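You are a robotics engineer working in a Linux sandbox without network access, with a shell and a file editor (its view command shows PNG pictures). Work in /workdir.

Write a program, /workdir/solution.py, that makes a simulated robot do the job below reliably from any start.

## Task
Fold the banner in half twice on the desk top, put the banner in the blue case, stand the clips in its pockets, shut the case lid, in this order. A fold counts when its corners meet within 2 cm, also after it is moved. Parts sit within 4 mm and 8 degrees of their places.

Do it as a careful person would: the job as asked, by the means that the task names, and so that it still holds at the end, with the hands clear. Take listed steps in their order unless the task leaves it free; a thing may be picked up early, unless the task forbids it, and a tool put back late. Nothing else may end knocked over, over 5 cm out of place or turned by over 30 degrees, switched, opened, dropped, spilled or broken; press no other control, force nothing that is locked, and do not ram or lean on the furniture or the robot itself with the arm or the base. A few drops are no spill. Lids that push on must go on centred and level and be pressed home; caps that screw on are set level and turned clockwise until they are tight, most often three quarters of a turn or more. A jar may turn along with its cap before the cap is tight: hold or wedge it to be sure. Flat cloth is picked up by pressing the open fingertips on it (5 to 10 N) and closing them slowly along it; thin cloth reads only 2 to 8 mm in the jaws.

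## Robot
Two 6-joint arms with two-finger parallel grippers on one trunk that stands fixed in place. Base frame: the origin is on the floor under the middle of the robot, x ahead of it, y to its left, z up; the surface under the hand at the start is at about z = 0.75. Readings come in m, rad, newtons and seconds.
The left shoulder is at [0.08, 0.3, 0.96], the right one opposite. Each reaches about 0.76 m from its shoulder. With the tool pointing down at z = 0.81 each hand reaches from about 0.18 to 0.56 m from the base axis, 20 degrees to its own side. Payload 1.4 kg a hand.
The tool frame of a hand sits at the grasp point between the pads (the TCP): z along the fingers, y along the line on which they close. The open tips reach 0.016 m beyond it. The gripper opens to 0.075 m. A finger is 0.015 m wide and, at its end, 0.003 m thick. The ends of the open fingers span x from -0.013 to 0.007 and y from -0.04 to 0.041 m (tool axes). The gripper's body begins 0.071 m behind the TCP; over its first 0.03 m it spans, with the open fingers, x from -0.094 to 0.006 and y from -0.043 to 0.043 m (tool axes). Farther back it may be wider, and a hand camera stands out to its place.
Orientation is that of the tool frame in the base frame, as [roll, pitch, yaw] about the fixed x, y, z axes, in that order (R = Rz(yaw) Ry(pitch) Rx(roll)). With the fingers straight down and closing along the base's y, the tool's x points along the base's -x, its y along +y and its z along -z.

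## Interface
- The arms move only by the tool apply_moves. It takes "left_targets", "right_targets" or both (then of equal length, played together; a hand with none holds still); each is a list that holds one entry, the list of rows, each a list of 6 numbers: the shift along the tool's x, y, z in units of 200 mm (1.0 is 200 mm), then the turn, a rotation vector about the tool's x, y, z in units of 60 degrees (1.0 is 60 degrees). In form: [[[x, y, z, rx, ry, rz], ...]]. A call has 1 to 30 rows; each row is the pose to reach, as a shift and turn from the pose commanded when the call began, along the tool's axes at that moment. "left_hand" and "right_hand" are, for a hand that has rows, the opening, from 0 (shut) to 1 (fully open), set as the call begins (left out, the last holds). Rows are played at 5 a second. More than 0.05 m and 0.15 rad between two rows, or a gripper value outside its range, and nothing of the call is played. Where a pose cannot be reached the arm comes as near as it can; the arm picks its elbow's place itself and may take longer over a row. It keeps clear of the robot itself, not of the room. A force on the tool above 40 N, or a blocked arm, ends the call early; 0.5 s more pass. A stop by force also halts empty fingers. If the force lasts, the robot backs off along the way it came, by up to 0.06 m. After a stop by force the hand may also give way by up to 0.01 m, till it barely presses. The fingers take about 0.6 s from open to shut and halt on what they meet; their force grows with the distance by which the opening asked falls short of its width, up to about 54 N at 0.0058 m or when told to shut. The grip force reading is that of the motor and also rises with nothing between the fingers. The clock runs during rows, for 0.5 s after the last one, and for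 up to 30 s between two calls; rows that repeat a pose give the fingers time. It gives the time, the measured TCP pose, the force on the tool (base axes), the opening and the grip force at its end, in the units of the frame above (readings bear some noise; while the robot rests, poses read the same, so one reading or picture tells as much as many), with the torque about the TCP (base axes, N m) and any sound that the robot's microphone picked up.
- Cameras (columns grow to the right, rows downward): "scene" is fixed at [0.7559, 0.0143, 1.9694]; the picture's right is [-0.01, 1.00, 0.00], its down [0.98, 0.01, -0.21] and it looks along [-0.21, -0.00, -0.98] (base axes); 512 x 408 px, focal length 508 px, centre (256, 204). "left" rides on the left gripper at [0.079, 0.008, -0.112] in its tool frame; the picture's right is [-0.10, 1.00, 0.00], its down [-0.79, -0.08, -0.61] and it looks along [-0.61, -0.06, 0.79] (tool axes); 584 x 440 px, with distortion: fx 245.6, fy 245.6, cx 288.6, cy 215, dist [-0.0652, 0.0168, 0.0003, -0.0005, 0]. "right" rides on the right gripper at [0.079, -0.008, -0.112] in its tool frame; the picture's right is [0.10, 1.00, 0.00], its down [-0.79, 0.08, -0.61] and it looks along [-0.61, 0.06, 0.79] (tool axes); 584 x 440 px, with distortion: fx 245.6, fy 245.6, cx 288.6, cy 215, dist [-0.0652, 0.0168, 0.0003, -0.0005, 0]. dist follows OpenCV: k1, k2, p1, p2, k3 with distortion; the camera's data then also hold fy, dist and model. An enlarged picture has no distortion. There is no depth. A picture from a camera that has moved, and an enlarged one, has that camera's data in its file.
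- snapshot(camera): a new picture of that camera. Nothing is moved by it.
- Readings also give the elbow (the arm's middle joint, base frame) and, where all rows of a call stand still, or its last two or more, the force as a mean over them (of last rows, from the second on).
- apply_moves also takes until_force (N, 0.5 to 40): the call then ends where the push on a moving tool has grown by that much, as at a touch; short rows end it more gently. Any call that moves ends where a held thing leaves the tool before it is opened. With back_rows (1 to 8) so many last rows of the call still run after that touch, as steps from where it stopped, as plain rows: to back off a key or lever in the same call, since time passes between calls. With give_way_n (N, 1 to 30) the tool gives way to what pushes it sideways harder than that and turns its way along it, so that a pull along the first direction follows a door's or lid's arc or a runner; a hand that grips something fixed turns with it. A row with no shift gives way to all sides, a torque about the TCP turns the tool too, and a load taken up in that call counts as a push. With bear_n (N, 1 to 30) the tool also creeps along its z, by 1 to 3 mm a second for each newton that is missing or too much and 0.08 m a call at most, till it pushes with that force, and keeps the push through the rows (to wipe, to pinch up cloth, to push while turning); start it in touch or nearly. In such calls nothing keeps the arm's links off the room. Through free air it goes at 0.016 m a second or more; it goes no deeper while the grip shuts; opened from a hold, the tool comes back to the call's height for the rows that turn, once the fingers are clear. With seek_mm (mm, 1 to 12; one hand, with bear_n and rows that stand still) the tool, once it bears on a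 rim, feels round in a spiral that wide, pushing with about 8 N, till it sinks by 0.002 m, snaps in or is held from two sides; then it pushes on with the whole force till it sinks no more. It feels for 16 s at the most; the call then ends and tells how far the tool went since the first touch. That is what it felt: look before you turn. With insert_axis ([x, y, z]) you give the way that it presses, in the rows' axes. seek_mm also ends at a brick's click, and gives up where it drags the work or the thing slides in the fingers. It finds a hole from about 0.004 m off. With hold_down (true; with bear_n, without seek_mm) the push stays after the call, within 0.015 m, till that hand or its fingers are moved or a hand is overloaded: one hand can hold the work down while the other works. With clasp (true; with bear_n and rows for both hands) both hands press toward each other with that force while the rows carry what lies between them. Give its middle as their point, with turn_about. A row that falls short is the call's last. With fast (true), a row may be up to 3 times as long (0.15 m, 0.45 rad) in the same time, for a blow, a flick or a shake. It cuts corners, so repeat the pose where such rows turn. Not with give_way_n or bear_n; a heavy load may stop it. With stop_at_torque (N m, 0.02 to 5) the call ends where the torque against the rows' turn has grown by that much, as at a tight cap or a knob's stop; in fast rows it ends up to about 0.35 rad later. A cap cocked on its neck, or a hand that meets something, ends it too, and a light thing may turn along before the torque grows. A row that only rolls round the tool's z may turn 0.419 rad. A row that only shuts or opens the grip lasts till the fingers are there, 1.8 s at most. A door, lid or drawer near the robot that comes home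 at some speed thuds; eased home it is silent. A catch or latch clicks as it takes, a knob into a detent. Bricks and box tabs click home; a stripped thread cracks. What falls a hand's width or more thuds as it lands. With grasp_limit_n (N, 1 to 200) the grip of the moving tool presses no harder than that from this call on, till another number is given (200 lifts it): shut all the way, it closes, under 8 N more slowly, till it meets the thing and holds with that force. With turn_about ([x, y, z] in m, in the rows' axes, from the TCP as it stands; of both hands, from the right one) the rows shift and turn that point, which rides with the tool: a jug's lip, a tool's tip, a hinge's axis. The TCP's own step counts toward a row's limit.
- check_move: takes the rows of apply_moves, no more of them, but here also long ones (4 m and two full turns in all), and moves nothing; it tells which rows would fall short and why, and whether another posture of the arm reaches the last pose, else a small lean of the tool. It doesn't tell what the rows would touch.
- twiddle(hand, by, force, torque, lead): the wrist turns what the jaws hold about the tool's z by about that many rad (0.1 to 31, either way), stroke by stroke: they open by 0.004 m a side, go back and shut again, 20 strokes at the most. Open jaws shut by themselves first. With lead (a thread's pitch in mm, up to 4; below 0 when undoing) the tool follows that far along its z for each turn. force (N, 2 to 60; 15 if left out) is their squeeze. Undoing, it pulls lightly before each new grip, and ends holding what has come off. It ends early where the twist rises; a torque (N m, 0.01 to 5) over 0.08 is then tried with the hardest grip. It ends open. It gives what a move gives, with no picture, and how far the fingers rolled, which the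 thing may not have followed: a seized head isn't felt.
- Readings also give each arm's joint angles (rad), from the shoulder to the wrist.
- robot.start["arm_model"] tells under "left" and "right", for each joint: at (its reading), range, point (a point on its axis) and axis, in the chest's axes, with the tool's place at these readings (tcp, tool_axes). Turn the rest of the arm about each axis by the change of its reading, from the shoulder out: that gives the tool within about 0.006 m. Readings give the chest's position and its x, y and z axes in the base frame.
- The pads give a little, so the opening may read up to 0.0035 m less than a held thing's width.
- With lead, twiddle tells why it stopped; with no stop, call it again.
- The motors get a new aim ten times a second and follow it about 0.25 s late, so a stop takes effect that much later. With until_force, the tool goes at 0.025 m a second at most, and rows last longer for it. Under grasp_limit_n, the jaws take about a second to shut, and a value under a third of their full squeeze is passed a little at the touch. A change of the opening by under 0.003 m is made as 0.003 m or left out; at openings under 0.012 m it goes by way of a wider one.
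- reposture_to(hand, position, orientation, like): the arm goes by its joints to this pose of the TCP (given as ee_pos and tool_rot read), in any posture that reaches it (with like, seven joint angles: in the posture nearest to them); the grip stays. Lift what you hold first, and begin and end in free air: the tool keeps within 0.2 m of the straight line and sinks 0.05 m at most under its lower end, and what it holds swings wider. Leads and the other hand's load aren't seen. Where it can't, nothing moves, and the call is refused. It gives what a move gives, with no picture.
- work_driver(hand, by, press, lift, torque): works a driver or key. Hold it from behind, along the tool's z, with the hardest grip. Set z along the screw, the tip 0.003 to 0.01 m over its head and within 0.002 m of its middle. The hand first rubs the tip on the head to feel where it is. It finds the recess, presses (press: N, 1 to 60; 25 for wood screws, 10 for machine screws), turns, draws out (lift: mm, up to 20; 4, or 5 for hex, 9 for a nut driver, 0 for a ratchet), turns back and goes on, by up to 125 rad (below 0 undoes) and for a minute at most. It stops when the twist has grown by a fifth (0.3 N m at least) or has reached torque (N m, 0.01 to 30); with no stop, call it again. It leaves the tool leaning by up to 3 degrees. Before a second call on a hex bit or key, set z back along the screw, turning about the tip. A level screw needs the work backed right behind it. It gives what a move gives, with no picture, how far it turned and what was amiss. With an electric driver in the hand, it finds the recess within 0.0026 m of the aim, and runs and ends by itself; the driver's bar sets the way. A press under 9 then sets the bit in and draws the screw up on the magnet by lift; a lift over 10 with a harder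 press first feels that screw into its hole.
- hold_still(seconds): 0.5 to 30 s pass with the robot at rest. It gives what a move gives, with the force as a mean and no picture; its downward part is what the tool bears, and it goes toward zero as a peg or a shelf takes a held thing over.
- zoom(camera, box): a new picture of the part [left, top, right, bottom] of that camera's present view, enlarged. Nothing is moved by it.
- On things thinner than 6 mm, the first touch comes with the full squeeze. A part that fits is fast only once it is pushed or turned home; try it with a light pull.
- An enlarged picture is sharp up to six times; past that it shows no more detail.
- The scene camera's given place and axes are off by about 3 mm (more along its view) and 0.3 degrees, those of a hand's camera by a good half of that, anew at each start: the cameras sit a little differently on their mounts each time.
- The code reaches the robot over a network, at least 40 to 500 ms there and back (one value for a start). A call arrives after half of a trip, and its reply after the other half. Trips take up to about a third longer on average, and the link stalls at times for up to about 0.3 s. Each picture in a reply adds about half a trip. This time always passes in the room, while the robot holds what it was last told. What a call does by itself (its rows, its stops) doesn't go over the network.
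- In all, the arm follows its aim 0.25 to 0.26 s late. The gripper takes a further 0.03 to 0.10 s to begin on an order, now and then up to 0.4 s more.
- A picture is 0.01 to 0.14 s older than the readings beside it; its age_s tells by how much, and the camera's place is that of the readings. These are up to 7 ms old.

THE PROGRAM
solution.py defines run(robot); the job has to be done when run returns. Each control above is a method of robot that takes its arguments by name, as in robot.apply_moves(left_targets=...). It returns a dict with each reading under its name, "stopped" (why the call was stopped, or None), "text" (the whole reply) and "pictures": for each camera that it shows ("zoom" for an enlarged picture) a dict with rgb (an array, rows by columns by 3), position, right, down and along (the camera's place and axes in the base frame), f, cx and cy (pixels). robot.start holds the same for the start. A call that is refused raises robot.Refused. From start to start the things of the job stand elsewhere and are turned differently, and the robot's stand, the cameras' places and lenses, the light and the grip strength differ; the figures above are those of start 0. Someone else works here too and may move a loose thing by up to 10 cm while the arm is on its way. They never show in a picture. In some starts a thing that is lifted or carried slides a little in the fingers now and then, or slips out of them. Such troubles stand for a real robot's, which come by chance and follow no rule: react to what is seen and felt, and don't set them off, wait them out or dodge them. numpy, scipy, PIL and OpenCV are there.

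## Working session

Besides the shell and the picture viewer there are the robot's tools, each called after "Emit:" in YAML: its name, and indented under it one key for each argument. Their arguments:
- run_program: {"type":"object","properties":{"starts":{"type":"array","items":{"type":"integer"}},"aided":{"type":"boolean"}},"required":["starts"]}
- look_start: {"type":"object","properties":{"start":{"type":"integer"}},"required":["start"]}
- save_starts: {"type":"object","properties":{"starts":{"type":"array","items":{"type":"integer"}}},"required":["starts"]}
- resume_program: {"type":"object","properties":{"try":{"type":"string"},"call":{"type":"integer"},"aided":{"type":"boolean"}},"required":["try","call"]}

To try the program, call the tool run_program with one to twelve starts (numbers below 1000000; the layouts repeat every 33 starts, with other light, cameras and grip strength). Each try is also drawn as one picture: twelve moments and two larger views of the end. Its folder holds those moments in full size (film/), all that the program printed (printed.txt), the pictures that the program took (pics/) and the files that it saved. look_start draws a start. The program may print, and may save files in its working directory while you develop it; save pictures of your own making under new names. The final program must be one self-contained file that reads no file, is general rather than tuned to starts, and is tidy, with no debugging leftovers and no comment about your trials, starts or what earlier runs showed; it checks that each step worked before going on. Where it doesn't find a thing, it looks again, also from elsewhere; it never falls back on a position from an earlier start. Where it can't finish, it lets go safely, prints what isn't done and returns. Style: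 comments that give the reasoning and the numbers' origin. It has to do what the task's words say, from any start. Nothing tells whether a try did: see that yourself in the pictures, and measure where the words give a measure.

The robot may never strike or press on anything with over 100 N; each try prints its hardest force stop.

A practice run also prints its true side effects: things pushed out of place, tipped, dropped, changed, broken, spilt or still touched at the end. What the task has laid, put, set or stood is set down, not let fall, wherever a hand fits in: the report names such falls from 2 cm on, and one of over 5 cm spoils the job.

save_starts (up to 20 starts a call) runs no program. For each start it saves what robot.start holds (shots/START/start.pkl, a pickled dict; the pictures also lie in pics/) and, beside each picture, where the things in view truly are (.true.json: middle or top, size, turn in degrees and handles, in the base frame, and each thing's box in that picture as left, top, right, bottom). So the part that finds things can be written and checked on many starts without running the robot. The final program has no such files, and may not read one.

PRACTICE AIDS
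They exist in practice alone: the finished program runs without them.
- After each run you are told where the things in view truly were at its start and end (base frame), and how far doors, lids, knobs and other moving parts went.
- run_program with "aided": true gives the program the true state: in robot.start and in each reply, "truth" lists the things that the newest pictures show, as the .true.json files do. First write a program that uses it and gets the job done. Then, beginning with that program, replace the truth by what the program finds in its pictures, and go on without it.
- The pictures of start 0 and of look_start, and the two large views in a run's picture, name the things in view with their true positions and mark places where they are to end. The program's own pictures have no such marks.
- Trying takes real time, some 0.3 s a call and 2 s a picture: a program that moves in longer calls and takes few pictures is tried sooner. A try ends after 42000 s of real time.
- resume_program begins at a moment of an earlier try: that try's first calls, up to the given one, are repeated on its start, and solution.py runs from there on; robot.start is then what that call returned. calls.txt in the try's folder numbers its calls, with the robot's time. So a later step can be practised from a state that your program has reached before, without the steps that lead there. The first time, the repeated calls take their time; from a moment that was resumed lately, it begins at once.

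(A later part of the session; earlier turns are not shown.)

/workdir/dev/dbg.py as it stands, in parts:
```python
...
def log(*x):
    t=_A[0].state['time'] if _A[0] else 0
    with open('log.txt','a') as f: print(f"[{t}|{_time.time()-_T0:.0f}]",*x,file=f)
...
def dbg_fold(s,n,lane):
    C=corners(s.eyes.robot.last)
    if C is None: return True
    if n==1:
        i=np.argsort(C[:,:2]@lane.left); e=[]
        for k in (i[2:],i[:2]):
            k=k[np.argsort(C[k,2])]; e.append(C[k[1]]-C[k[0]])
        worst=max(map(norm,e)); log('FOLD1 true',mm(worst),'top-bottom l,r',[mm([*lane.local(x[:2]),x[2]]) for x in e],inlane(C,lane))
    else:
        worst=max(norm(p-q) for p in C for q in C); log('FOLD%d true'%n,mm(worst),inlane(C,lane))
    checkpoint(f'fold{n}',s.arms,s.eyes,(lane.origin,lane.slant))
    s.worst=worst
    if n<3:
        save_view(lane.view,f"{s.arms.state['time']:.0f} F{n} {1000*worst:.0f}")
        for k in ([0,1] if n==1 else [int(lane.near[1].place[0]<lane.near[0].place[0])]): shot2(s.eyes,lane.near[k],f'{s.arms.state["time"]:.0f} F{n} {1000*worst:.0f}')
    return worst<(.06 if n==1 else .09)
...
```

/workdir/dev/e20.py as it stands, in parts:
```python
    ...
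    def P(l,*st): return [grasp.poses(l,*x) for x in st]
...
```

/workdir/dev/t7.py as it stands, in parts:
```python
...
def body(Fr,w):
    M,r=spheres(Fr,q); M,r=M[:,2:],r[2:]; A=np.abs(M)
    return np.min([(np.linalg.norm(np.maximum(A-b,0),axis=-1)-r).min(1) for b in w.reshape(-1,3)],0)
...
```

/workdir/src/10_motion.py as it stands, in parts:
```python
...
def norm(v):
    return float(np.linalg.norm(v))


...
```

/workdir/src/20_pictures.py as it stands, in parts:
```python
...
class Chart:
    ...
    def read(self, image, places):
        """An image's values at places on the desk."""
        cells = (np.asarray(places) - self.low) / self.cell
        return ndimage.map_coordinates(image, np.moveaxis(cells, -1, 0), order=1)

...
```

View /workdir/v/a.png

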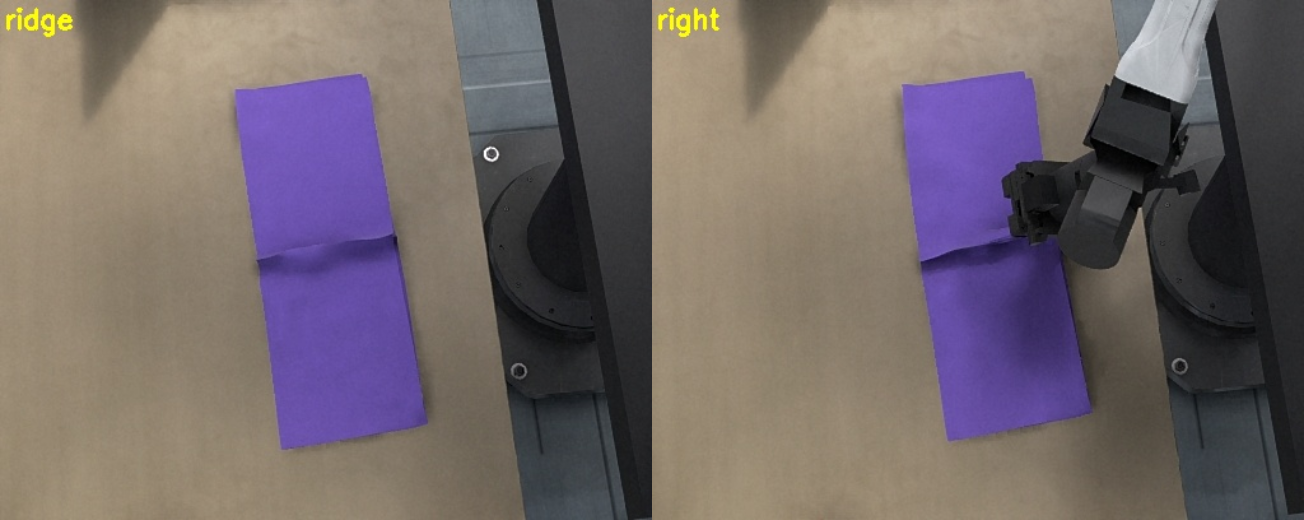

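```bash
cd /workdir && for d in runs/048_start*; do grep -hE "FOLD1 true.*True|keel|   shut|FOLD2|FOLD3" $d/log.txt | cut -c1-175 | sed "s/^/${d##*start} /" | sed -E 's/\|[0-9]+\]/]/; s/top-bottom l,r//' ; done | head -90
```

```text
42 [270.8] FOLD1 true 9 True  ['[3,9,0]', '[-5,0,1]'] [[-2,211,1],[-5,202,1],[-4,-206,2],[1,-206,1]]
42 [282.1]   keel pressed [[-2,211,1],[-4,203,1],[-4,-206,2],[1,-206,1]] [0.0052, 0.0056]
42 [315.1]   keel ridge [[15,200,1],[12,190,2],[28,-187,2],[30,-189,1]] [0.0396, 0.0396]
42 [334.1]    shut [0,2,-1] 0.003
42 [334.1]   keel right [[5,188,1],[-8,161,1],[15,-175,2],[26,-188,1]] [0.0396, 0.003]
42 [355.8]    shut [1,0,4] 0.0019
42 [355.8]   keel left [[6,189,1],[-7,163,1],[15,-173,2],[25,-186,1]] [0.0019, 0.003]
42 [396.8]    FOLD2 148 32 [[9,-65,3],[38,-77,2],[35,-82,1],[14,-73,1]]
42 [403.5]    shut [0,0,1] 0.0026
42 [420.1] FOLD3 true 29 False [[-2,-55,6],[26,-64,6],[19,-71,5],[1,-62,5]]
42 [772.8] FOLD1 true 8 True  ['[5,6,0]', '[-3,-3,1]'] [[-1,-210,7],[2,-207,6],[-1,207,1],[-6,201,1]]
42 [784.1]   keel pressed [[-1,-211,6],[2,-207,5],[-1,207,1],[-6,202,1]] [0.0059, 0.0063]
42 [817.3]   keel ridge [[27,-195,7],[28,-194,6],[13,199,1],[8,194,1]] [0.04, 0.0403]
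42 [841.4]    shut [-1,1,0] 0.0026
42 [841.4]   keel right [[21,-192,7],[24,-192,5],[3,186,1],[-1,180,1]] [0.04, 0.0026]
42 [858.7]    shut [3,1,2] 0.0019
42 [858.7]   keel left [[20,-189,6],[22,-190,5],[3,188,1],[0,182,1]] [0.0019, 0.0026]
42 [900.4]    FOLD2 151 13 [[22,-79,1],[14,-71,1],[13,-79,1],[20,-82,2]]
42 [906.2]    shut [0,-1,0] 0.0026
42 [922.3] FOLD3 true 12 True [[4,-75,5],[-1,-68,6],[2,-74,6],[8,-76,6]]
44 [873.5] FOLD1 true 5 True  ['[0,2,2]', '[-3,4,0]'] [[-1,209,9],[-1,207,7],[1,-208,2],[-2,-204,2]]
44 [883.4]   keel pressed [[-1,211,5],[-3,208,4],[1,-208,2],[-2,-205,2]] [0.0058, 0.0058]
44 [914.0]   keel ridge [[16,197,6],[14,193,5],[17,-195,2],[14,-193,2]] [0.0401, 0.0398]
44 [935.4]    shut [1,-2,0] 0.0031
44 [935.4]   keel right [[-12,168,2],[-3,175,8],[14,-192,2],[0,-174,1]] [0.0401, 0.0031]
44 [956.5]    shut [2,1,3] 0.0024
44 [956.5]   keel left [[-12,166,2],[-2,173,8],[14,-194,2],[0,-176,1]] [0.0024, 0.0031]
44 [995.9]    FOLD2 157 38 [[38,-92,4],[20,-74,10],[20,-79,1],[51,-95,2]]
44 [1000.5]    shut [2,3,1] 0.0031
44 [1015.2] FOLD3 true 38 False [[23,-76,27],[2,-55,15],[-2,-57,5],[25,-73,7]]
45 [416.6] FOLD1 true 10 True  ['[1,-4,4]', '[2,3,9]'] [[1,202,5],[-1,206,1],[1,-209,1],[3,-206,10]]
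45 [426.4]   keel pressed [[1,202,5],[-1,206,1],[1,-209,1],[2,-207,9]] [0.0063, 0.0051]
45 [457.3]   keel ridge [[16,189,5],[15,193,1],[16,-194,1],[17,-192,8]] [0.0403, 0.0401]
45 [479.3]    shut [1,1,3] 0.0027
45 [479.3]   keel right [[6,178,5],[5,182,1],[16,-193,1],[17,-192,9]] [0.0403, 0.0027]
45 [497.7]    shut [2,1,2] 0.0021
45 [497.7]   keel left [[6,177,5],[5,181,1],[16,-193,1],[17,-191,8]] [0.0021, 0.0027]
45 [536.8]    FOLD2 152 15 [[31,-77,8],[27,-79,2],[31,-81,2],[42,-82,1]]
45 [542.6]    shut [0,-2,-2] 0.003
45 [557.8] FOLD3 true 14 False [[7,-69,12],[4,-73,6],[6,-74,5],[18,-75,5]]
45 [853.4] FOLD1 true 11 True  ['[1,0,4]', '[1,5,10]'] [[1,-208,2],[2,-203,12],[1,206,5],[0,206,1]]
45 [864.1]   keel pressed [[-1,-208,1],[0,-203,11],[0,206,4],[0,207,1]] [0.0063, 0.0061]
45 [895.0]   keel ridge [[17,-198,2],[18,-193,11],[17,196,3],[16,197,1]] [0.0403, 0.0401]
45 [921.5]    shut [1,1,1] 0.0029
45 [921.5]   keel right [[-3,-173,1],[-2,-166,11],[1,182,4],[14,195,1]] [0.0403, 0.0029]
45 [939.1]    shut [-5,0,-1] 0.0025
45 [939.1]   keel left [[-3,-173,1],[-2,-166,11],[2,182,4],[15,196,1]] [0.0025, 0.0029]
45 [979.0]    FOLD2 180 88 [[52,-98,1],[70,-100,1],[19,-76,2],[-4,-52,1]]
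46 [703.1] FOLD1 true 17 True  ['[3,-9,14]', '[-8,-2,1]'] [[2,208,1],[5,199,15],[-2,-208,2],[6,-206,1]]
46 [715.5]   keel pressed [[4,208,1],[3,201,10],[-2,-208,2],[6,-207,1]] [0.006, 0.006]
46 [753.0]   keel ridge [[18,197,1],[18,188,10],[32,-186,3],[35,-189,1]] [0.04, 0.04]
46 [772.2]    shut [2,4,6] 0.0021
46 [772.2]   keel right [[18,191,1],[12,170,10],[22,-180,4],[31,-189,1]] [0.04, 0.0021]
46 [793.4]    shut [-2,0,-2] 0.0023
46 [793.4]   keel left [[47,196,1],[41,178,10],[22,-175,4],[31,-184,1]] [0.0023, 0.0021]
46 [831.5]    FOLD2 161 63 [[-13,-11,1],[25,-56,9],[21,-54,1],[-9,-3,1]]
46 [838.8]    shut [-1,-2,-3] 0.0021
46 [854.7] FOLD3 true 71 False [[-9,-71,6],[54,-82,30],[43,-89,27],[-10,-60,6]]
50 [254.4] FOLD1 true 10 True  ['[7,7,0]', '[0,-1,1]'] [[3,208,1],[-4,201,1],[2,-205,2],[2,-204,1]]
50 [265.5]   keel pressed [[3,208,1],[-4,201,1],[2,-206,1],[2,-205,1]] [0.0058, 0.0066]
50 [295.9]   keel ridge [[22,204,1],[15,198,1],[18,-198,2],[17,-198,1]] [0.04, 0.0395]
50 [315.6]    shut [1,1,1] 0.0019
50 [315.6]   keel right [[18,199,1],[8,187,1],[7,-187,1],[14,-197,1]] [0.04, 0.0019]
50 [749.7] FOLD1 true 5 True  ['[-2,-5,1]', '[2,-1,1]'] [[1,209,1],[-1,204,2],[4,-204,3],[2,-203,2]]
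50 [760.1]   keel pressed [[2,209,1],[-1,204,1],[4,-204,3],[2,-203,2]] [0.0058, 0.0062]
50 [790.7]   keel ridge [[34,202,1],[31,196,2],[27,-194,3],[24,-200,2]] [0.0397, 0.0402]
50 [813.4]    shut [1,1,1] 0.0019
50 [813.4]   keel right [[31,202,1],[16,182,1],[22,-188,3],[21,-196,2]] [0.0397, 0.0019]
53 [640.1] FOLD1 true 6 True  ['[-3,-5,2]', '[-1,6,0]'] [[-1,-201,7],[0,-207,7],[4,208,1],[1,203,3]]
53 [650.6]   keel pressed [[-1,-202,7],[0,-208,6],[4,209,1],[0,204,3]] [0.0065, 0.0062]
53 [682.2]   keel ridge [[32,-177,6],[33,-190,7],[20,198,1],[17,193,3]] [0.04, 0.0402]
53 [705.7]    shut [1,0,-1] 0.0119
53 [705.7]   keel miss [[29,-178,6],[32,-192,7],[10,185,2],[4,174,3]] [0.04, 0.0119]
53 [715.7]    shut [1,0,0] 0.0105
53 [715.7]   keel miss [[24,-173,6],[32,-191,8],[10,186,2],[5,175,2]] [0.04, 0.0105]
53 [724.7]    shut [2,0,2] 0.0016
53 [724.7]   keel right [[6,-158,7],[12,-178,7],[10,187,2],[5,177,2]] [0.04, 0.0016]
53 [1064.5] FOLD1 true 41 True  ['[-2,9,0]', '[-37,16,8]'] [[38,-214,3],[1,-198,11],[-2,210,1],[0,201,1]]
53 [1075.2]   keel pressed [[38,-214,3],[1,-197,10],[-2,210,1],[1,201,1]] [0.0059, 0.0065]
57 [819.7] FOLD1 true 2 True  ['[-2,0,1]', '[-1,1,0]'] [[-1,206,1],[-3,206,2],[3,-207,9],[2,-206,9]]
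57 [831.1]   keel pressed [[-1,206,1],[-3,206,2],[2,-208,8],[2,-208,7]] [0.0059, 0.0059]
57 [863.8]   keel ridge [[20,196,1],[20,194,2],[39,-202,8],[38,-201,8]] [0.04, 0.04]
57 [883.8]    shut [0,-1,-1] 0.0
57 [883.8]   keel miss [[20,198,1],[20,196,2],[39,-201,9],[39,-201,8]] [0.04, 0.0]
57 [892.5]    shut [1,1,-1] 0.0
57 [892.5]   keel miss [[13,193,1],[13,191,2],[43,-209,9],[42,-209,8]] [0.04, 0.0]
57 [904.1]    shut [-1,3,2] 0.0
57 [904.1]   keel miss [[-10,177,1],[-10,175,2],[42,-211,9],[41,-210,8]] [0.04, 0.0]
57 [904.1]   keel right [[-10,177,1],[-10,175,2],[42,-211,9],[41,-210,8]] [0.04, 0.0]
58 [630.5] FOLD1 true 11 True  ['[0,0,1]', '[2,3,10]'] [[-1,209,2],[-1,209,1],[0,-207,1],[1,-204,11]]
```

```bash
cd /workdir && python3 -c "
import cv2,numpy as np
d='runs/050_start7/'
v=[cv2.imread(d+f'view{k:02d}.jpg') for k in (3,7)]
def enh(i):
    i=cv2.resize(i,None,fx=2.4,fy=2.4,interpolation=cv2.INTER_CUBIC).astype(float)
    m=np.median(i[150:350,300:800],axis=(0,1))
    return np.clip((i-m)*3.5+128,0,255).astype(np.uint8)[:,:1140]
cv2.imwrite('v/a.png',np.vstack([enh(i) for i in v]))
"; which gcc g++ cc clang; python3 -c "import mujoco" ; python3 -c "import numba"; pip list 2>/dev/null | head -30
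```

```text
which: no gcc in (/usr/local/sbin:/usr/local/bin:/usr/sbin:/usr/bin:/sbin:/bin)
which: no g++ in (/usr/local/sbin:/usr/local/bin:/usr/sbin:/usr/bin:/sbin:/bin)
which: no cc in (/usr/local/sbin:/usr/local/bin:/usr/sbin:/usr/bin:/sbin:/bin)
which: no clang in (/usr/local/sbin:/usr/local/bin:/usr/sbin:/usr/bin:/sbin:/bin)
Traceback (most recent call last):
  File "<string>", line 1, in <module>
    import numba
ModuleNotFoundError: No module named 'numba'
```

View /workdir/v/a.png

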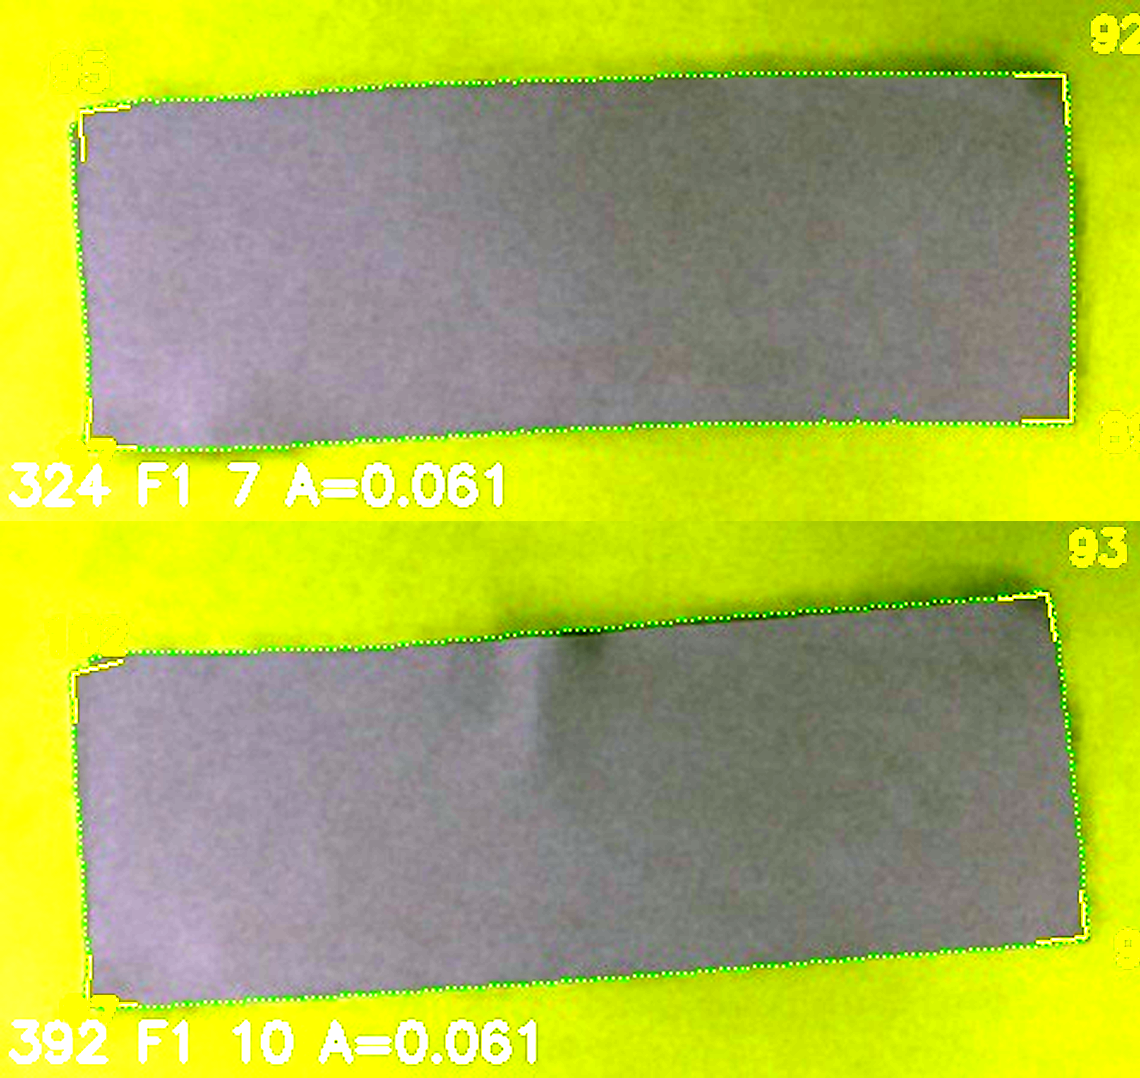

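```bash
mkdir -p /workdir/rig && cd /workdir/rig && cat > rig.py <<'EOF'
"own test rig: cloth on a desk, two soft-mounted grippers (dev only)"
import mujoco, numpy as np, time
from scipy.spatial.transform import Rotation as Rot
NX,NY=15,21; SX,SY=.297/14,.42/20
DEF=dict(r=.0007,mass=.025,fc=.5,fd=.6,fp=1.5,dt=.002,eref=.004,cref=.004,young=0,damp=0,solver='Newton',it=30,cone='pyramidal',imp='.95 .99 .001',visc=0.0,loss=0.0)
def xml(P):
    hands=''; act=''; eq=''
    for h,y in (('L',.3),('R',-.3)):
        f=''
        for s in (1,-1):
            f+=f'''<body name="{h}f{s}"><joint name="{h}f{s}" type="slide" axis="0 {s} 0" range="0 .0375" damping="60" armature=".3" solreflimit=".004 1"/>
            <geom type="box" size=".0075 .0015 .008" pos="0 {s*.0015} .008" mass=".02" class="pad"/>
            <geom type="box" size=".0075 .004 .02" pos="0 {s*.004} .036" mass=".02" class="pad"/></body>'''
            act+=f'<position name="{h}f{s}" joint="{h}f{s}" kp="6000" forcerange="-30 30"/>'
        eq+=f'<joint joint1="{h}f1" joint2="{h}f-1" solref=".004 1"/>'
        hands+=f'''<body name="{h}" gravcomp="1"><inertial pos="0 0 .05" mass="1" diaginertia=".01 .01 .01"/>'''+''.join(
            f'<joint name="{h}{k}" type="slide" axis="{ax}" damping="{d}" frictionloss="{fl}"/>' for k,ax,d,fl in(('x','1 0 0',60,1.5),('y','0 1 0',40,.7),('z','0 0 1',45,.8)))+''.join(
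            f'<joint name="{h}r{k}" type="hinge" axis="{ax}" damping="2" armature=".02"/>' for k,ax in(('z','0 0 1'),('x','1 0 0'),('y','0 1 0')))+f+'</body>'
        act+=''.join(f'<position name="{h}{k}" joint="{h}{k}" kp="{kp}"/>' for k,kp in(('x',900),('y',400),('z',420),('rz',40),('rx',40),('ry',40)))
    el=f'<elasticity young="{P["young"]}" poisson="0" thickness=".001" elastic2d="bend" damping="0"/>' if P['young'] else ''
    return f'''<mujoco><option timestep="{P['dt']}" solver="{P['solver']}" iterations="{P['it']}" tolerance="1e-6" cone="{P['cone']}" integrator="implicitfast" jacobian="sparse" viscosity="{P['visc']}"/><size memory="200M"/>
    <default><default class="pad"><geom friction="{P['fp']}" contype="2" conaffinity="1" solref=".004 1" solimp=".95 .99 .001"/></default></default>
    <worldbody><geom name="desk" type="box" size=".5 .6 .02" pos="{P.get('edge',-.3)+.5} 0 -.02" friction="{P['fd']}" solref="{P['cref']} 1" solimp="{P['imp']}" contype="1" conaffinity="1"/>
    <flexcomp name="c" type="grid" dim="2" count="{NX} {NY} 1" spacing="{SX} {SY} .01" pos="0 0 {P['r']}" radius="{P['r']}" mass="{P['mass']}">
    <contact condim="3" friction="{P['fc']}" selfcollide="auto" internal="false" solref="{P['cref']} 1" solimp="{P['imp']}" contype="1" conaffinity="3"/>
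    <edge equality="true" damping="{P['damp']}" solref="{P['eref']} 1" solimp="{P.get('eimp',P['imp'])}"/>{el}</flexcomp>
    {hands}</worldbody><equality>{eq}</equality><actuator>{act}</actuator></mujoco>'''
class Rig:
    def __init__(s,**kw):
        s.P=P={**DEF,**kw}; s.m=m=mujoco.MjModel.from_xml_string(xml(P)); s.d=d=mujoco.MjData(m)
        for b in range(m.nbody):
            if m.body(b).name[:2] in('Lf','Rf'): m.body_gravcomp[b]=1
        s.nv=NX*NY; s.body=m.flex_vertbodyid[:s.nv]; s.adr=m.jnt_qposadr[m.body_jntadr[s.body]][:,None]+np.arange(3); s.rest=m.body_pos[s.body].copy()
        s.aim={}
        for h,y in(('L',.4),('R',-.4)): s.put(h,[0,y,.2,0,0,0],.06)
        mujoco.mj_forward(m,d)
    K=('x','y','z','rz','rx','ry')
    def put(s,h,p,gap):
        for k,v in zip(s.K,p): s.d.joint(h+k).qpos=v; s.d.joint(h+k).qvel=0
        for f in('f1','f-1'): s.d.joint(h+f).qpos=gap/2
        s.aim[h]=np.array([*p,gap],float); s._ctrl()
    def _ctrl(s):
        for h,a in s.aim.items():
            for k,v in zip(s.K,a): s.d.actuator(h+k).ctrl=v
            for f in('f1','f-1'): s.d.actuator(h+f).ctrl=a[6]/2
    @property
    def V(s): return (s.rest+s.d.qpos[s.adr]).reshape(NX,NY,3)
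    def setV(s,V): s.d.qpos[s.adr]=V.reshape(-1,3)-s.rest; s.d.qvel[:]=0; mujoco.mj_forward(s.m,s.d)
    def gap(s,h): return float(s.d.joint(h+'f1').qpos[0]+s.d.joint(h+'f-1').qpos[0])
    def at(s,h): return np.array([s.d.joint(h+k).qpos[0] for k in 'xyz'])
    def move(s,T,wait=0,**to):
        "to: hand=dict(x=..,gap=..)"
        a0={h:s.aim[h].copy() for h in to}; a1={h:a0[h].copy() for h in to}
        for h,t in to.items():
            for k,v in t.items(): a1[h][(s.K+('gap',)).index(k)]=v
        n=max(1,int(T/.01)); sub=int(round(.01/s.P['dt']))
        for i in range(1,n+1+int(wait/.01)):
            for h in to: s.aim[h]=a0[h]+(a1[h]-a0[h])*min(1,i/n)
            s._ctrl(); mujoco.mj_step(s.m,s.d,sub)
    def strip(s,dy=0.0,squeeze=0.0):
        "folded: crease (row 7) at x=0, open side toward -x; rows 0..6 upper"
        V=s.rest.reshape(NX,NY,3).copy(); r=s.P['r']
        for i in range(NX):
            k=abs(i-7); V[i,:,0]=-k*SX; V[i,:,2]=r*(3.02 if i<7 else 1)+(r if i==7 else 0)
            if i<7: V[i,:,1]=V[i,:,1]*(1-squeeze*k/7/.42)+dy*k/7
        s.setV(V)
def mm(v): return str(np.round(np.asarray(v)*1000).astype(int).tolist()).replace(' ','')
EOF
cat > t0.py <<'EOF'
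from rig import *
import sys
for kw in (dict(solver='Newton'),dict(solver='CG',it=50),dict(solver='CG',it=50,dt=.0025,eref=.01,cref=.01)):
    r=Rig(**kw); r.strip(); t=time.time(); r.move(.3); print(kw,'x',(time.time()-t)/.3,'ncon',r.d.ncon,r.d.solver_niter[0],mm(r.V[[0,0,14,14],[0,20,0,20]]))
EOF
timeout 200 python3 t0.py
```

```text
{'solver': 'Newton'} x 32.07462628682455 ncon 100 5 [[-148,-210,2],[-148,209,2],[-148,-210,1],[-148,210,1]]
{'solver': 'CG', 'it': 50} x 2.566963036855062 ncon 100 50 [[-106,-135,140],[-156,196,5],[-89,-125,82],[-156,199,1]]
{'solver': 'CG', 'it': 50, 'dt': 0.0025, 'eref': 0.01, 'cref': 0.01} x 2.910571893056234 ncon 100 50 [[-134,-213,2],[-149,208,-4],[-151,-207,1],[-148,209,0]]
```

```bash
cd /workdir && cat > dev/gath.py <<'EOF'
import re,sys,glob,json,numpy as np
for f in sorted(sum((glob.glob(f'/workdir/runs/{r}_start*/log.txt') for r in sys.argv[1:]),[])):
    out=''
    for l in open(f):
        m=re.search(r'(FOLD1 true|keel \w+).*?(\[\[[-\d,\[\]]*\]\])(.*)',l)
        if m:
            C=np.array(json.loads(m[2])); 
            if 'FOLD1' in l and out.count('|')>0: print(f.split('/')[3],out); out=''
            if 'FOLD1' in l: out=''
            a,b=sorted([420-np.linalg.norm(C[0]-C[3]),420-np.linalg.norm(C[1]-C[2])])
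            if 'pressed' not in m[1]: out+=('F1' if 'FOLD1' in l else ' | '+m[1][5:8])+f' {a:.0f}/{b:.0f}'+(' g'+str(json.loads(m[3])[1]) if m[1][5:] in('right','miss') else '')
        m=re.search(r'FOLD2 (\w+ \d+)',l)
        if m: out+=' => '+m[1]
    if out.count('|')>0: print(f.split('/')[3],out)
EOF
python3 dev/gath.py 038 039 040 041 042 043 044 045 046 047 048 050
```

```text
038_start7 F1 3/11 | ple 23/31 | dra 24/33 | tak 41/47 => true 11
039_start7 F1 3/11 | ple 25/34 | dra 32/40 | tak 41/51 => true 154
040_start7 F1 4/11 | rid 22/31 | rig 40/47 g0.003 | lef 40/47 => true 23
041_start7 F1 3/10 | rid 21/29 | rig 26/45 g0.0017 | lef 26/45 => true 76
042_start7 F1 5/13 | rid 39/50 | rig 40/53 g0.0116
043_start7 F1 3/11 | rid 38/48 | rig 44/56 g0.0119 | lef 44/56
044_start7 F1 3/11 | rid 25/33 | rig 41/47 g0.003 | lef 41/47 => true 5
045_start7 F1 3/10 | rid 25/32 | mis 41/44 g0.0023 | mis 46/49 g0.0023 | rig 46/48 g0.0026 | lef 45/47 => true 6
046_start0 F1 4/8 | rid 25/29 | rig 41/44 g0.0033 | lef 45/47 => unseen 22
046_start1 F1 5/5 | rid 22/29 | mis 22/40 g0.0019 | mis 22/40 g0.0019 | mis 23/84 g0.0021 | rig 23/84 g0.0021
046_start1 F1 3/10 | rid 27/34 | rig 46/64 g0.0029 | lef 47/64 => unseen 50
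046_start13 F1 4/17 | rid 23/36 | mis 44/53 g0.002 | mis 40/49 g0.0024 | rig 38/46 g0.0027 | lef 42/49 => unseen 56 | mis 367/369 g0.0024
046_start16 F1 1/8 | rid 22/28 | mis 14/41 g0.0018 | mis 14/42 g0.0018 | mis 10/45 g0.0018 | rig 10/45 g0.0018
046_start26 F1 5/9 | rid 14/19 | rig 38/43 g0.0038 | lef 39/45 => true 14
046_start5 F1 2/10 | rid 26/36 | rig 40/49 g0.0031 | lef 41/50 => unseen 16
046_start6 F1 12/12 | rid 58/59 | mis 48/65 g0.0118 | rig 64/87 g0.0026 | lef 65/87
048_start42 F1 3/12 | rid 31/43 | rig 43/83 g0.003 | lef 45/83 => 148 32
048_start42 F1 6/9 | rid 27/30 | rig 41/47 g0.0026 | lef 42/48 => 151 13
048_start44 F1 5/7 | rid 30/32 | rig 53/78 g0.0031 | lef 53/78 => 157 38
048_start45 F1 5/12 | rid 33/39 | rig 45/50 g0.0027 | lef 46/52 => 152 15
048_start45 F1 6/11 | rid 25/31 | rig 52/72 g0.0029 | lef 51/72 => 180 88
048_start46 F1 6/13 | rid 34/46 | rig 40/70 g0.0021 | lef 40/66 => 161 63
048_start50 F1 8/14 | rid 18/24 | rig 24/46 g0.0019
048_start50 F1 8/12 | rid 18/30 | rig 22/50 g0.0019
048_start53 F1 5/16 | rid 32/50 | mis 42/67 g0.0119 | mis 42/71 g0.0105 | rig 55/85 g0.0016
048_start57 F1 7/8 | rid 23/23 | mis 20/22 g0.0 | mis 17/19 g0.0 | mis 30/30 g0.0 | rig 30/30 g0.0
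048_start58 F1 4/7 | rid 27/29 | mis 39/55 g0.0119 | mis 39/58 g0.0119 | rig 45/65 g0.0022
048_start62 F1 5/18 | rid 19/31 | rig 21/48 g0.0021
048_start62 F1 4/9 | rid 25/32 | rig 37/46 g0.0032 | lef 37/46 => 151 12
050_start7 F1 4/11 | rid 36/45 | rig 42/56 g0.0102
050_start7 F1 10/22 | unf 11/22
```

```bash
cd /workdir/rig && python3 - <<'EOF'
s=open('rig.py').read()
a=s.index("    el=f'<elasticity"); b=s.index("class Rig")
s=s[:a]+'''    r=P['r']; idx=lambda i,j:j*NX+i
    pos=lambda i,j:((i-7)*SX,(j-10)*SY,r)
    m=P['mass']/(NX*NY)
    bodies=''.join(f'<body name="v{idx(i,j)}" pos="%g %g %g"><inertial pos="0 0 0" mass="{m}" diaginertia="1e-9 1e-9 1e-9"/>'%pos(i,j)+''.join(f'<joint type="slide" axis="{ax}" damping="{P["visc"]*m}"/>' for ax in('1 0 0','0 1 0','0 0 1'))+'</body>' for j in range(NY) for i in range(NX))
    def flex(name,I,J,inner):
        vs=[(i,j) for j in J for i in I]; k={v:n for n,v in enumerate(vs)}; el=[]
        for i in I[:-1]:
            for j in J[:-1]:
                a,b,c,d=k[i,j],k[i+1,j],k[i+1,j+1],k[i,j+1]
                el+=[a,b,c,a,c,d] if (P['diag']==0 or (P['diag']==2 and (i+j)%2)) else [a,b,d,b,c,d]
        return f'<flex name="{name}" dim="2" radius="{r}" body="{" ".join("v%d"%idx(*v) for v in vs)}" vertex="{"0 0 0 "*len(vs)}" element="{" ".join(map(str,el))}">{inner}</flex>'
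    el=f'<elasticity young="{P["young"]}" poisson="0" thickness=".001" elastic2d="bend" damping="0"/>' if P['young'] else ''
    fl=flex('c',range(NX),range(NY),'<contact contype="0" conaffinity="0" selfcollide="none" internal="false"/>'+el)
    con=f'<contact condim="3" friction="{P["fc"]}" selfcollide="narrow" internal="false" solref="{P["cref"]} 1" solimp="{P["imp"]}" contype="1" conaffinity="3"/>'
    cuts=P['cuts']
    for n,(j0,j1) in enumerate(zip(cuts,cuts[1:])):
        fl+=flex(f'u{n}',range(0,8),range(j0,j1+1),con)+flex(f'l{n}',range(7,15),range(j0,j1+1),con)
    return f\'\'\'<mujoco><option timestep="{P['dt']}" solver="{P['solver']}" iterations="{P['it']}" tolerance="1e-7" cone="{P['cone']}" integrator="Euler" jacobian="sparse"/><size memory="300M"/>
    <default><default class="pad"><geom friction="{P['fp']}" contype="2" conaffinity="1" solref="{2*P['dt']} 1" solimp=".999 .9999 .001" priority="1"/></default></default>
    <worldbody><geom name="desk" type="plane" size="1 1 .02" friction="{P['fd']}" solref="{2*P['dt']} 1" solimp="{P['dimp']}" contype="1" conaffinity="1" priority="1"/>
    {hands}{bodies}</worldbody><deformable>{fl}</deformable><equality>{eq}<flex flex="c" solref="{P['eref']} 1" solimp="{P['eimp']}"/></equality><actuator>{act}</actuator></mujoco>\'\'\'
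'''+s[b:]
s=s.replace("DEF=dict(r=.0007,mass=.025,fc=.5,fd=.6,fp=1.5,dt=.002,eref=.004,cref=.004,young=0,damp=0,solver='Newton',it=30,cone='pyramidal',imp='.95 .99 .001',visc=0.0,loss=0.0)",
"DEF=dict(r=.0007,mass=.025,fc=.5,fd=.6,fp=1.2,dt=.0025,eref=.005,cref=.005,young=0,solver='Newton',it=12,cone='pyramidal',imp='.995 .9999 .001',dimp='.995 .9999 .001',eimp='.98 .999 .002',visc=5.0,diag=0,cuts=(0,4,7,9,11,13,16,20))")
s=s.replace("s.body=m.flex_vertbodyid[:s.nv]","s.body=m.flex_vertbodyid[:s.nv].reshape(NY,NX).T.ravel()")
s=s.replace('solreflimit=".004 1"','solreflimit=".005 1"').replace('joint2="{h}f-1" solref=".004 1"','joint2="{h}f-1" solref=".005 1"')
open('rig.py','w').write(s)
EOF
cat > t0.py <<'EOF'
from rig import *
for kw in (dict(),dict(young=2e5),dict(solver='CG',it=100)):
    r=Rig(**kw); r.strip(); t=time.time(); r.move(.2); print(kw,'x',(time.time()-t)/.2,'ncon',r.d.ncon,r.d.solver_niter[0],mm(r.V[[0,0,14,14],[0,20,0,20]]),r.V[:,10,2].round(4))
EOF
timeout 100 python3 t0.py
```

```text
{} x 83.42155337333679 ncon 630 1 [[-148,-210,2],[-148,210,2],[-148,-210,1],[-148,210,1]] [0.0021 0.0021 0.0021 0.0021 0.0021 0.002  0.0035 0.0007 0.0007 0.0007
 0.0007 0.0007 0.0007 0.0007 0.0007]
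{'young': 200000.0} x 80.70022463798523 ncon 707 1 [[-148,-210,2],[-148,210,2],[-148,-210,1],[-148,210,1]] [0.0021 0.0021 0.0022 0.0021 0.0022 0.0021 0.0034 0.0007 0.0007 0.0008
 0.0006 0.0008 0.0005 0.0006 0.0007]
{'solver': 'CG', 'it': 100} x 38.63885283470154 ncon 105 3 [[-148,-208,0],[-149,208,7],[147,-212,1],[155,204,27]] [ 0.0032  0.0008  0.007   0.0303  0.0123 -0.0273 -0.06    0.0795 -0.0042
  0.0089  0.0613  0.0178  0.0086 -0.0104  0.0024]WARNING: flex 'u0' is not rigid and has no equality constraints or passive forces
Element name 'u0', id 1, line 12

WARNING: flex 'l0' is not rigid and has no equality constraints or passive forces
Element name 'l0', id 2, line 12

WARNING: flex 'u1' is not rigid and has no equality constraints or passive forces
Element name 'u1', id 3, line 12

WARNING: flex 'l1' is not rigid and has no equality constraints or passive forces
Element name 'l1', id 4, line 12

WARNING: flex 'u2' is not rigid and has no equality constraints or passive forces
Element name 'u2', id 5, line 12

WARNING: flex 'l2' is not rigid and has no equality constraints or passive forces
Element name 'l2', id 6, line 12

WARNING: flex 'u3' is not rigid and has no equality constraints or passive forces
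Element name 'u3', id 7, line 12

WARNING: flex 'l3' is not rigid and has no equality constraints or passive forces
Element name 'l3', id 8, line 12

WARNING: flex 'u4' is not rigid and has no equality constraints or passive forces
Element name 'u4', id 9, line 12

WARNING: flex 'l4' is not rigid and has no equality constraints or passive forces
Element name 'l4', id 10, line 12

WARNING: flex 'u5' is not rigid and has no equality constraints or passive forces
Element name 'u5', id 11, line 12

WARNING: flex 'l5' is not rigid and has no equality constraints or passive forces
Element name 'l5', id 12, line 12

WARNING: flex 'u6' is not rigid and has no equality constraints or passive forces
Element name 'u6', id 13, line 12

WARNING: flex 'l6' is not rigid and has no equality constraints or passive forces
Element name 'l6', id 14, line 12

WARNING: flex 'u0' is not rigid and has no equality constraints or passive forces
Element name 'u0', id 1, line 12

WARNING: flex 'l0' is not rigid and has no equality constraints or passive forces
Element name 'l0', id 2, line 12

WARNING: flex 'u1' is not rigid and has no equality constraints or passive forces
Element name 'u1', id 3, line 12

WARNING: flex 'l1' is not rigid and has no equality constraints or passive forces
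Element name 'l1', id 4, line 12

WARNING: flex 'u2' is not rigid and has no equality constraints or passive forces
Element name 'u2', id 5, line 12

WARNING: flex 'l2' is not rigid and has no equality constraints or passive forces
Element name 'l2', id 6, line 12

WARNING: flex 'u3' is not rigid and has no equality constraints or passive forces
Element name 'u3', id 7, line 12

WARNING: flex 'l3' is not rigid and has no equality constraints or passive forces
Element name 'l3', id 8, line 12

WARNING: flex 'u4' is not rigid and has no equality constraints or passive forces
Element name 'u4', id 9, line 12

WARNING: flex 'l4' is not rigid and has no equality constraints or passive forces
Element name 'l4', id 10, line 12

WARNING: flex 'u5' is not rigid and has no equality constraints or passive forces
Element name 'u5', id 11, line 12

WARNING: flex 'l5' is not rigid and has no equality constraints or passive forces
Element name 'l5', id 12, line 12

WARNING: flex 'u6' is not rigid and has no equality constraints or passive forces
Element name 'u6', id 13, line 12

WARNING: flex 'l6' is not rigid and has no equality constraints or passive forces
Element name 'l6', id 14, line 12

WARNING: flex 'u0' is not rigid and has no equality constraints or passive forces
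Element name 'u0', id 1, line 12

WARNING: flex 'l0' is not rigid and has no equality constraints or passive forces
Element name 'l0', id 2, line 12

WARNING: flex 'u1' is not rigid and has no equality constraints or passive forces
Element name 'u1', id 3, line 12

WARNING: flex 'l1' is not rigid and has no equality constraints or passive forces
Element name 'l1', id 4, line 12

WARNING: flex 'u2' is not rigid and has no equality constraints or passive forces
Element name 'u2', id 5, line 12

WARNING: flex 'l2' is not rigid and has no equality constraints or passive forces
Element name 'l2', id 6, line 12

WARNING: flex 'u3' is not rigid and has no equality constraints or passive forces
Element name 'u3', id 7, line 12

WARNING: flex 'l3' is not rigid and has no equality constraints or passive forces
Element name 'l3', id 8, line 12

WARNING: flex 'u4' is not rigid and has no equality constraints or passive forces
Element name 'u4', id 9, line 12

WARNING: flex 'l4' is not rigid and has no equality constraints or passive forces
Element name 'l4', id 10, line 12

WARNING: flex 'u5' is not rigid and has no equality constraints or passive forces
Element name 'u5', id 11, line 12

WARNING: flex 'l5' is not rigid and has no equality constraints or passive forces
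Element name 'l5', id 12, line 12

WARNING: flex 'u6' is not rigid and has no equality constraints or passive forces
Element name 'u6', id 13, line 12

WARNING: flex 'l6' is not rigid and has no equality constraints or passive forces
Element name 'l6', id 14, line 12

WARNING: Nan, Inf or huge value in QACC at DOF 16. The simulation is unstable. Time = 0.0225.
```

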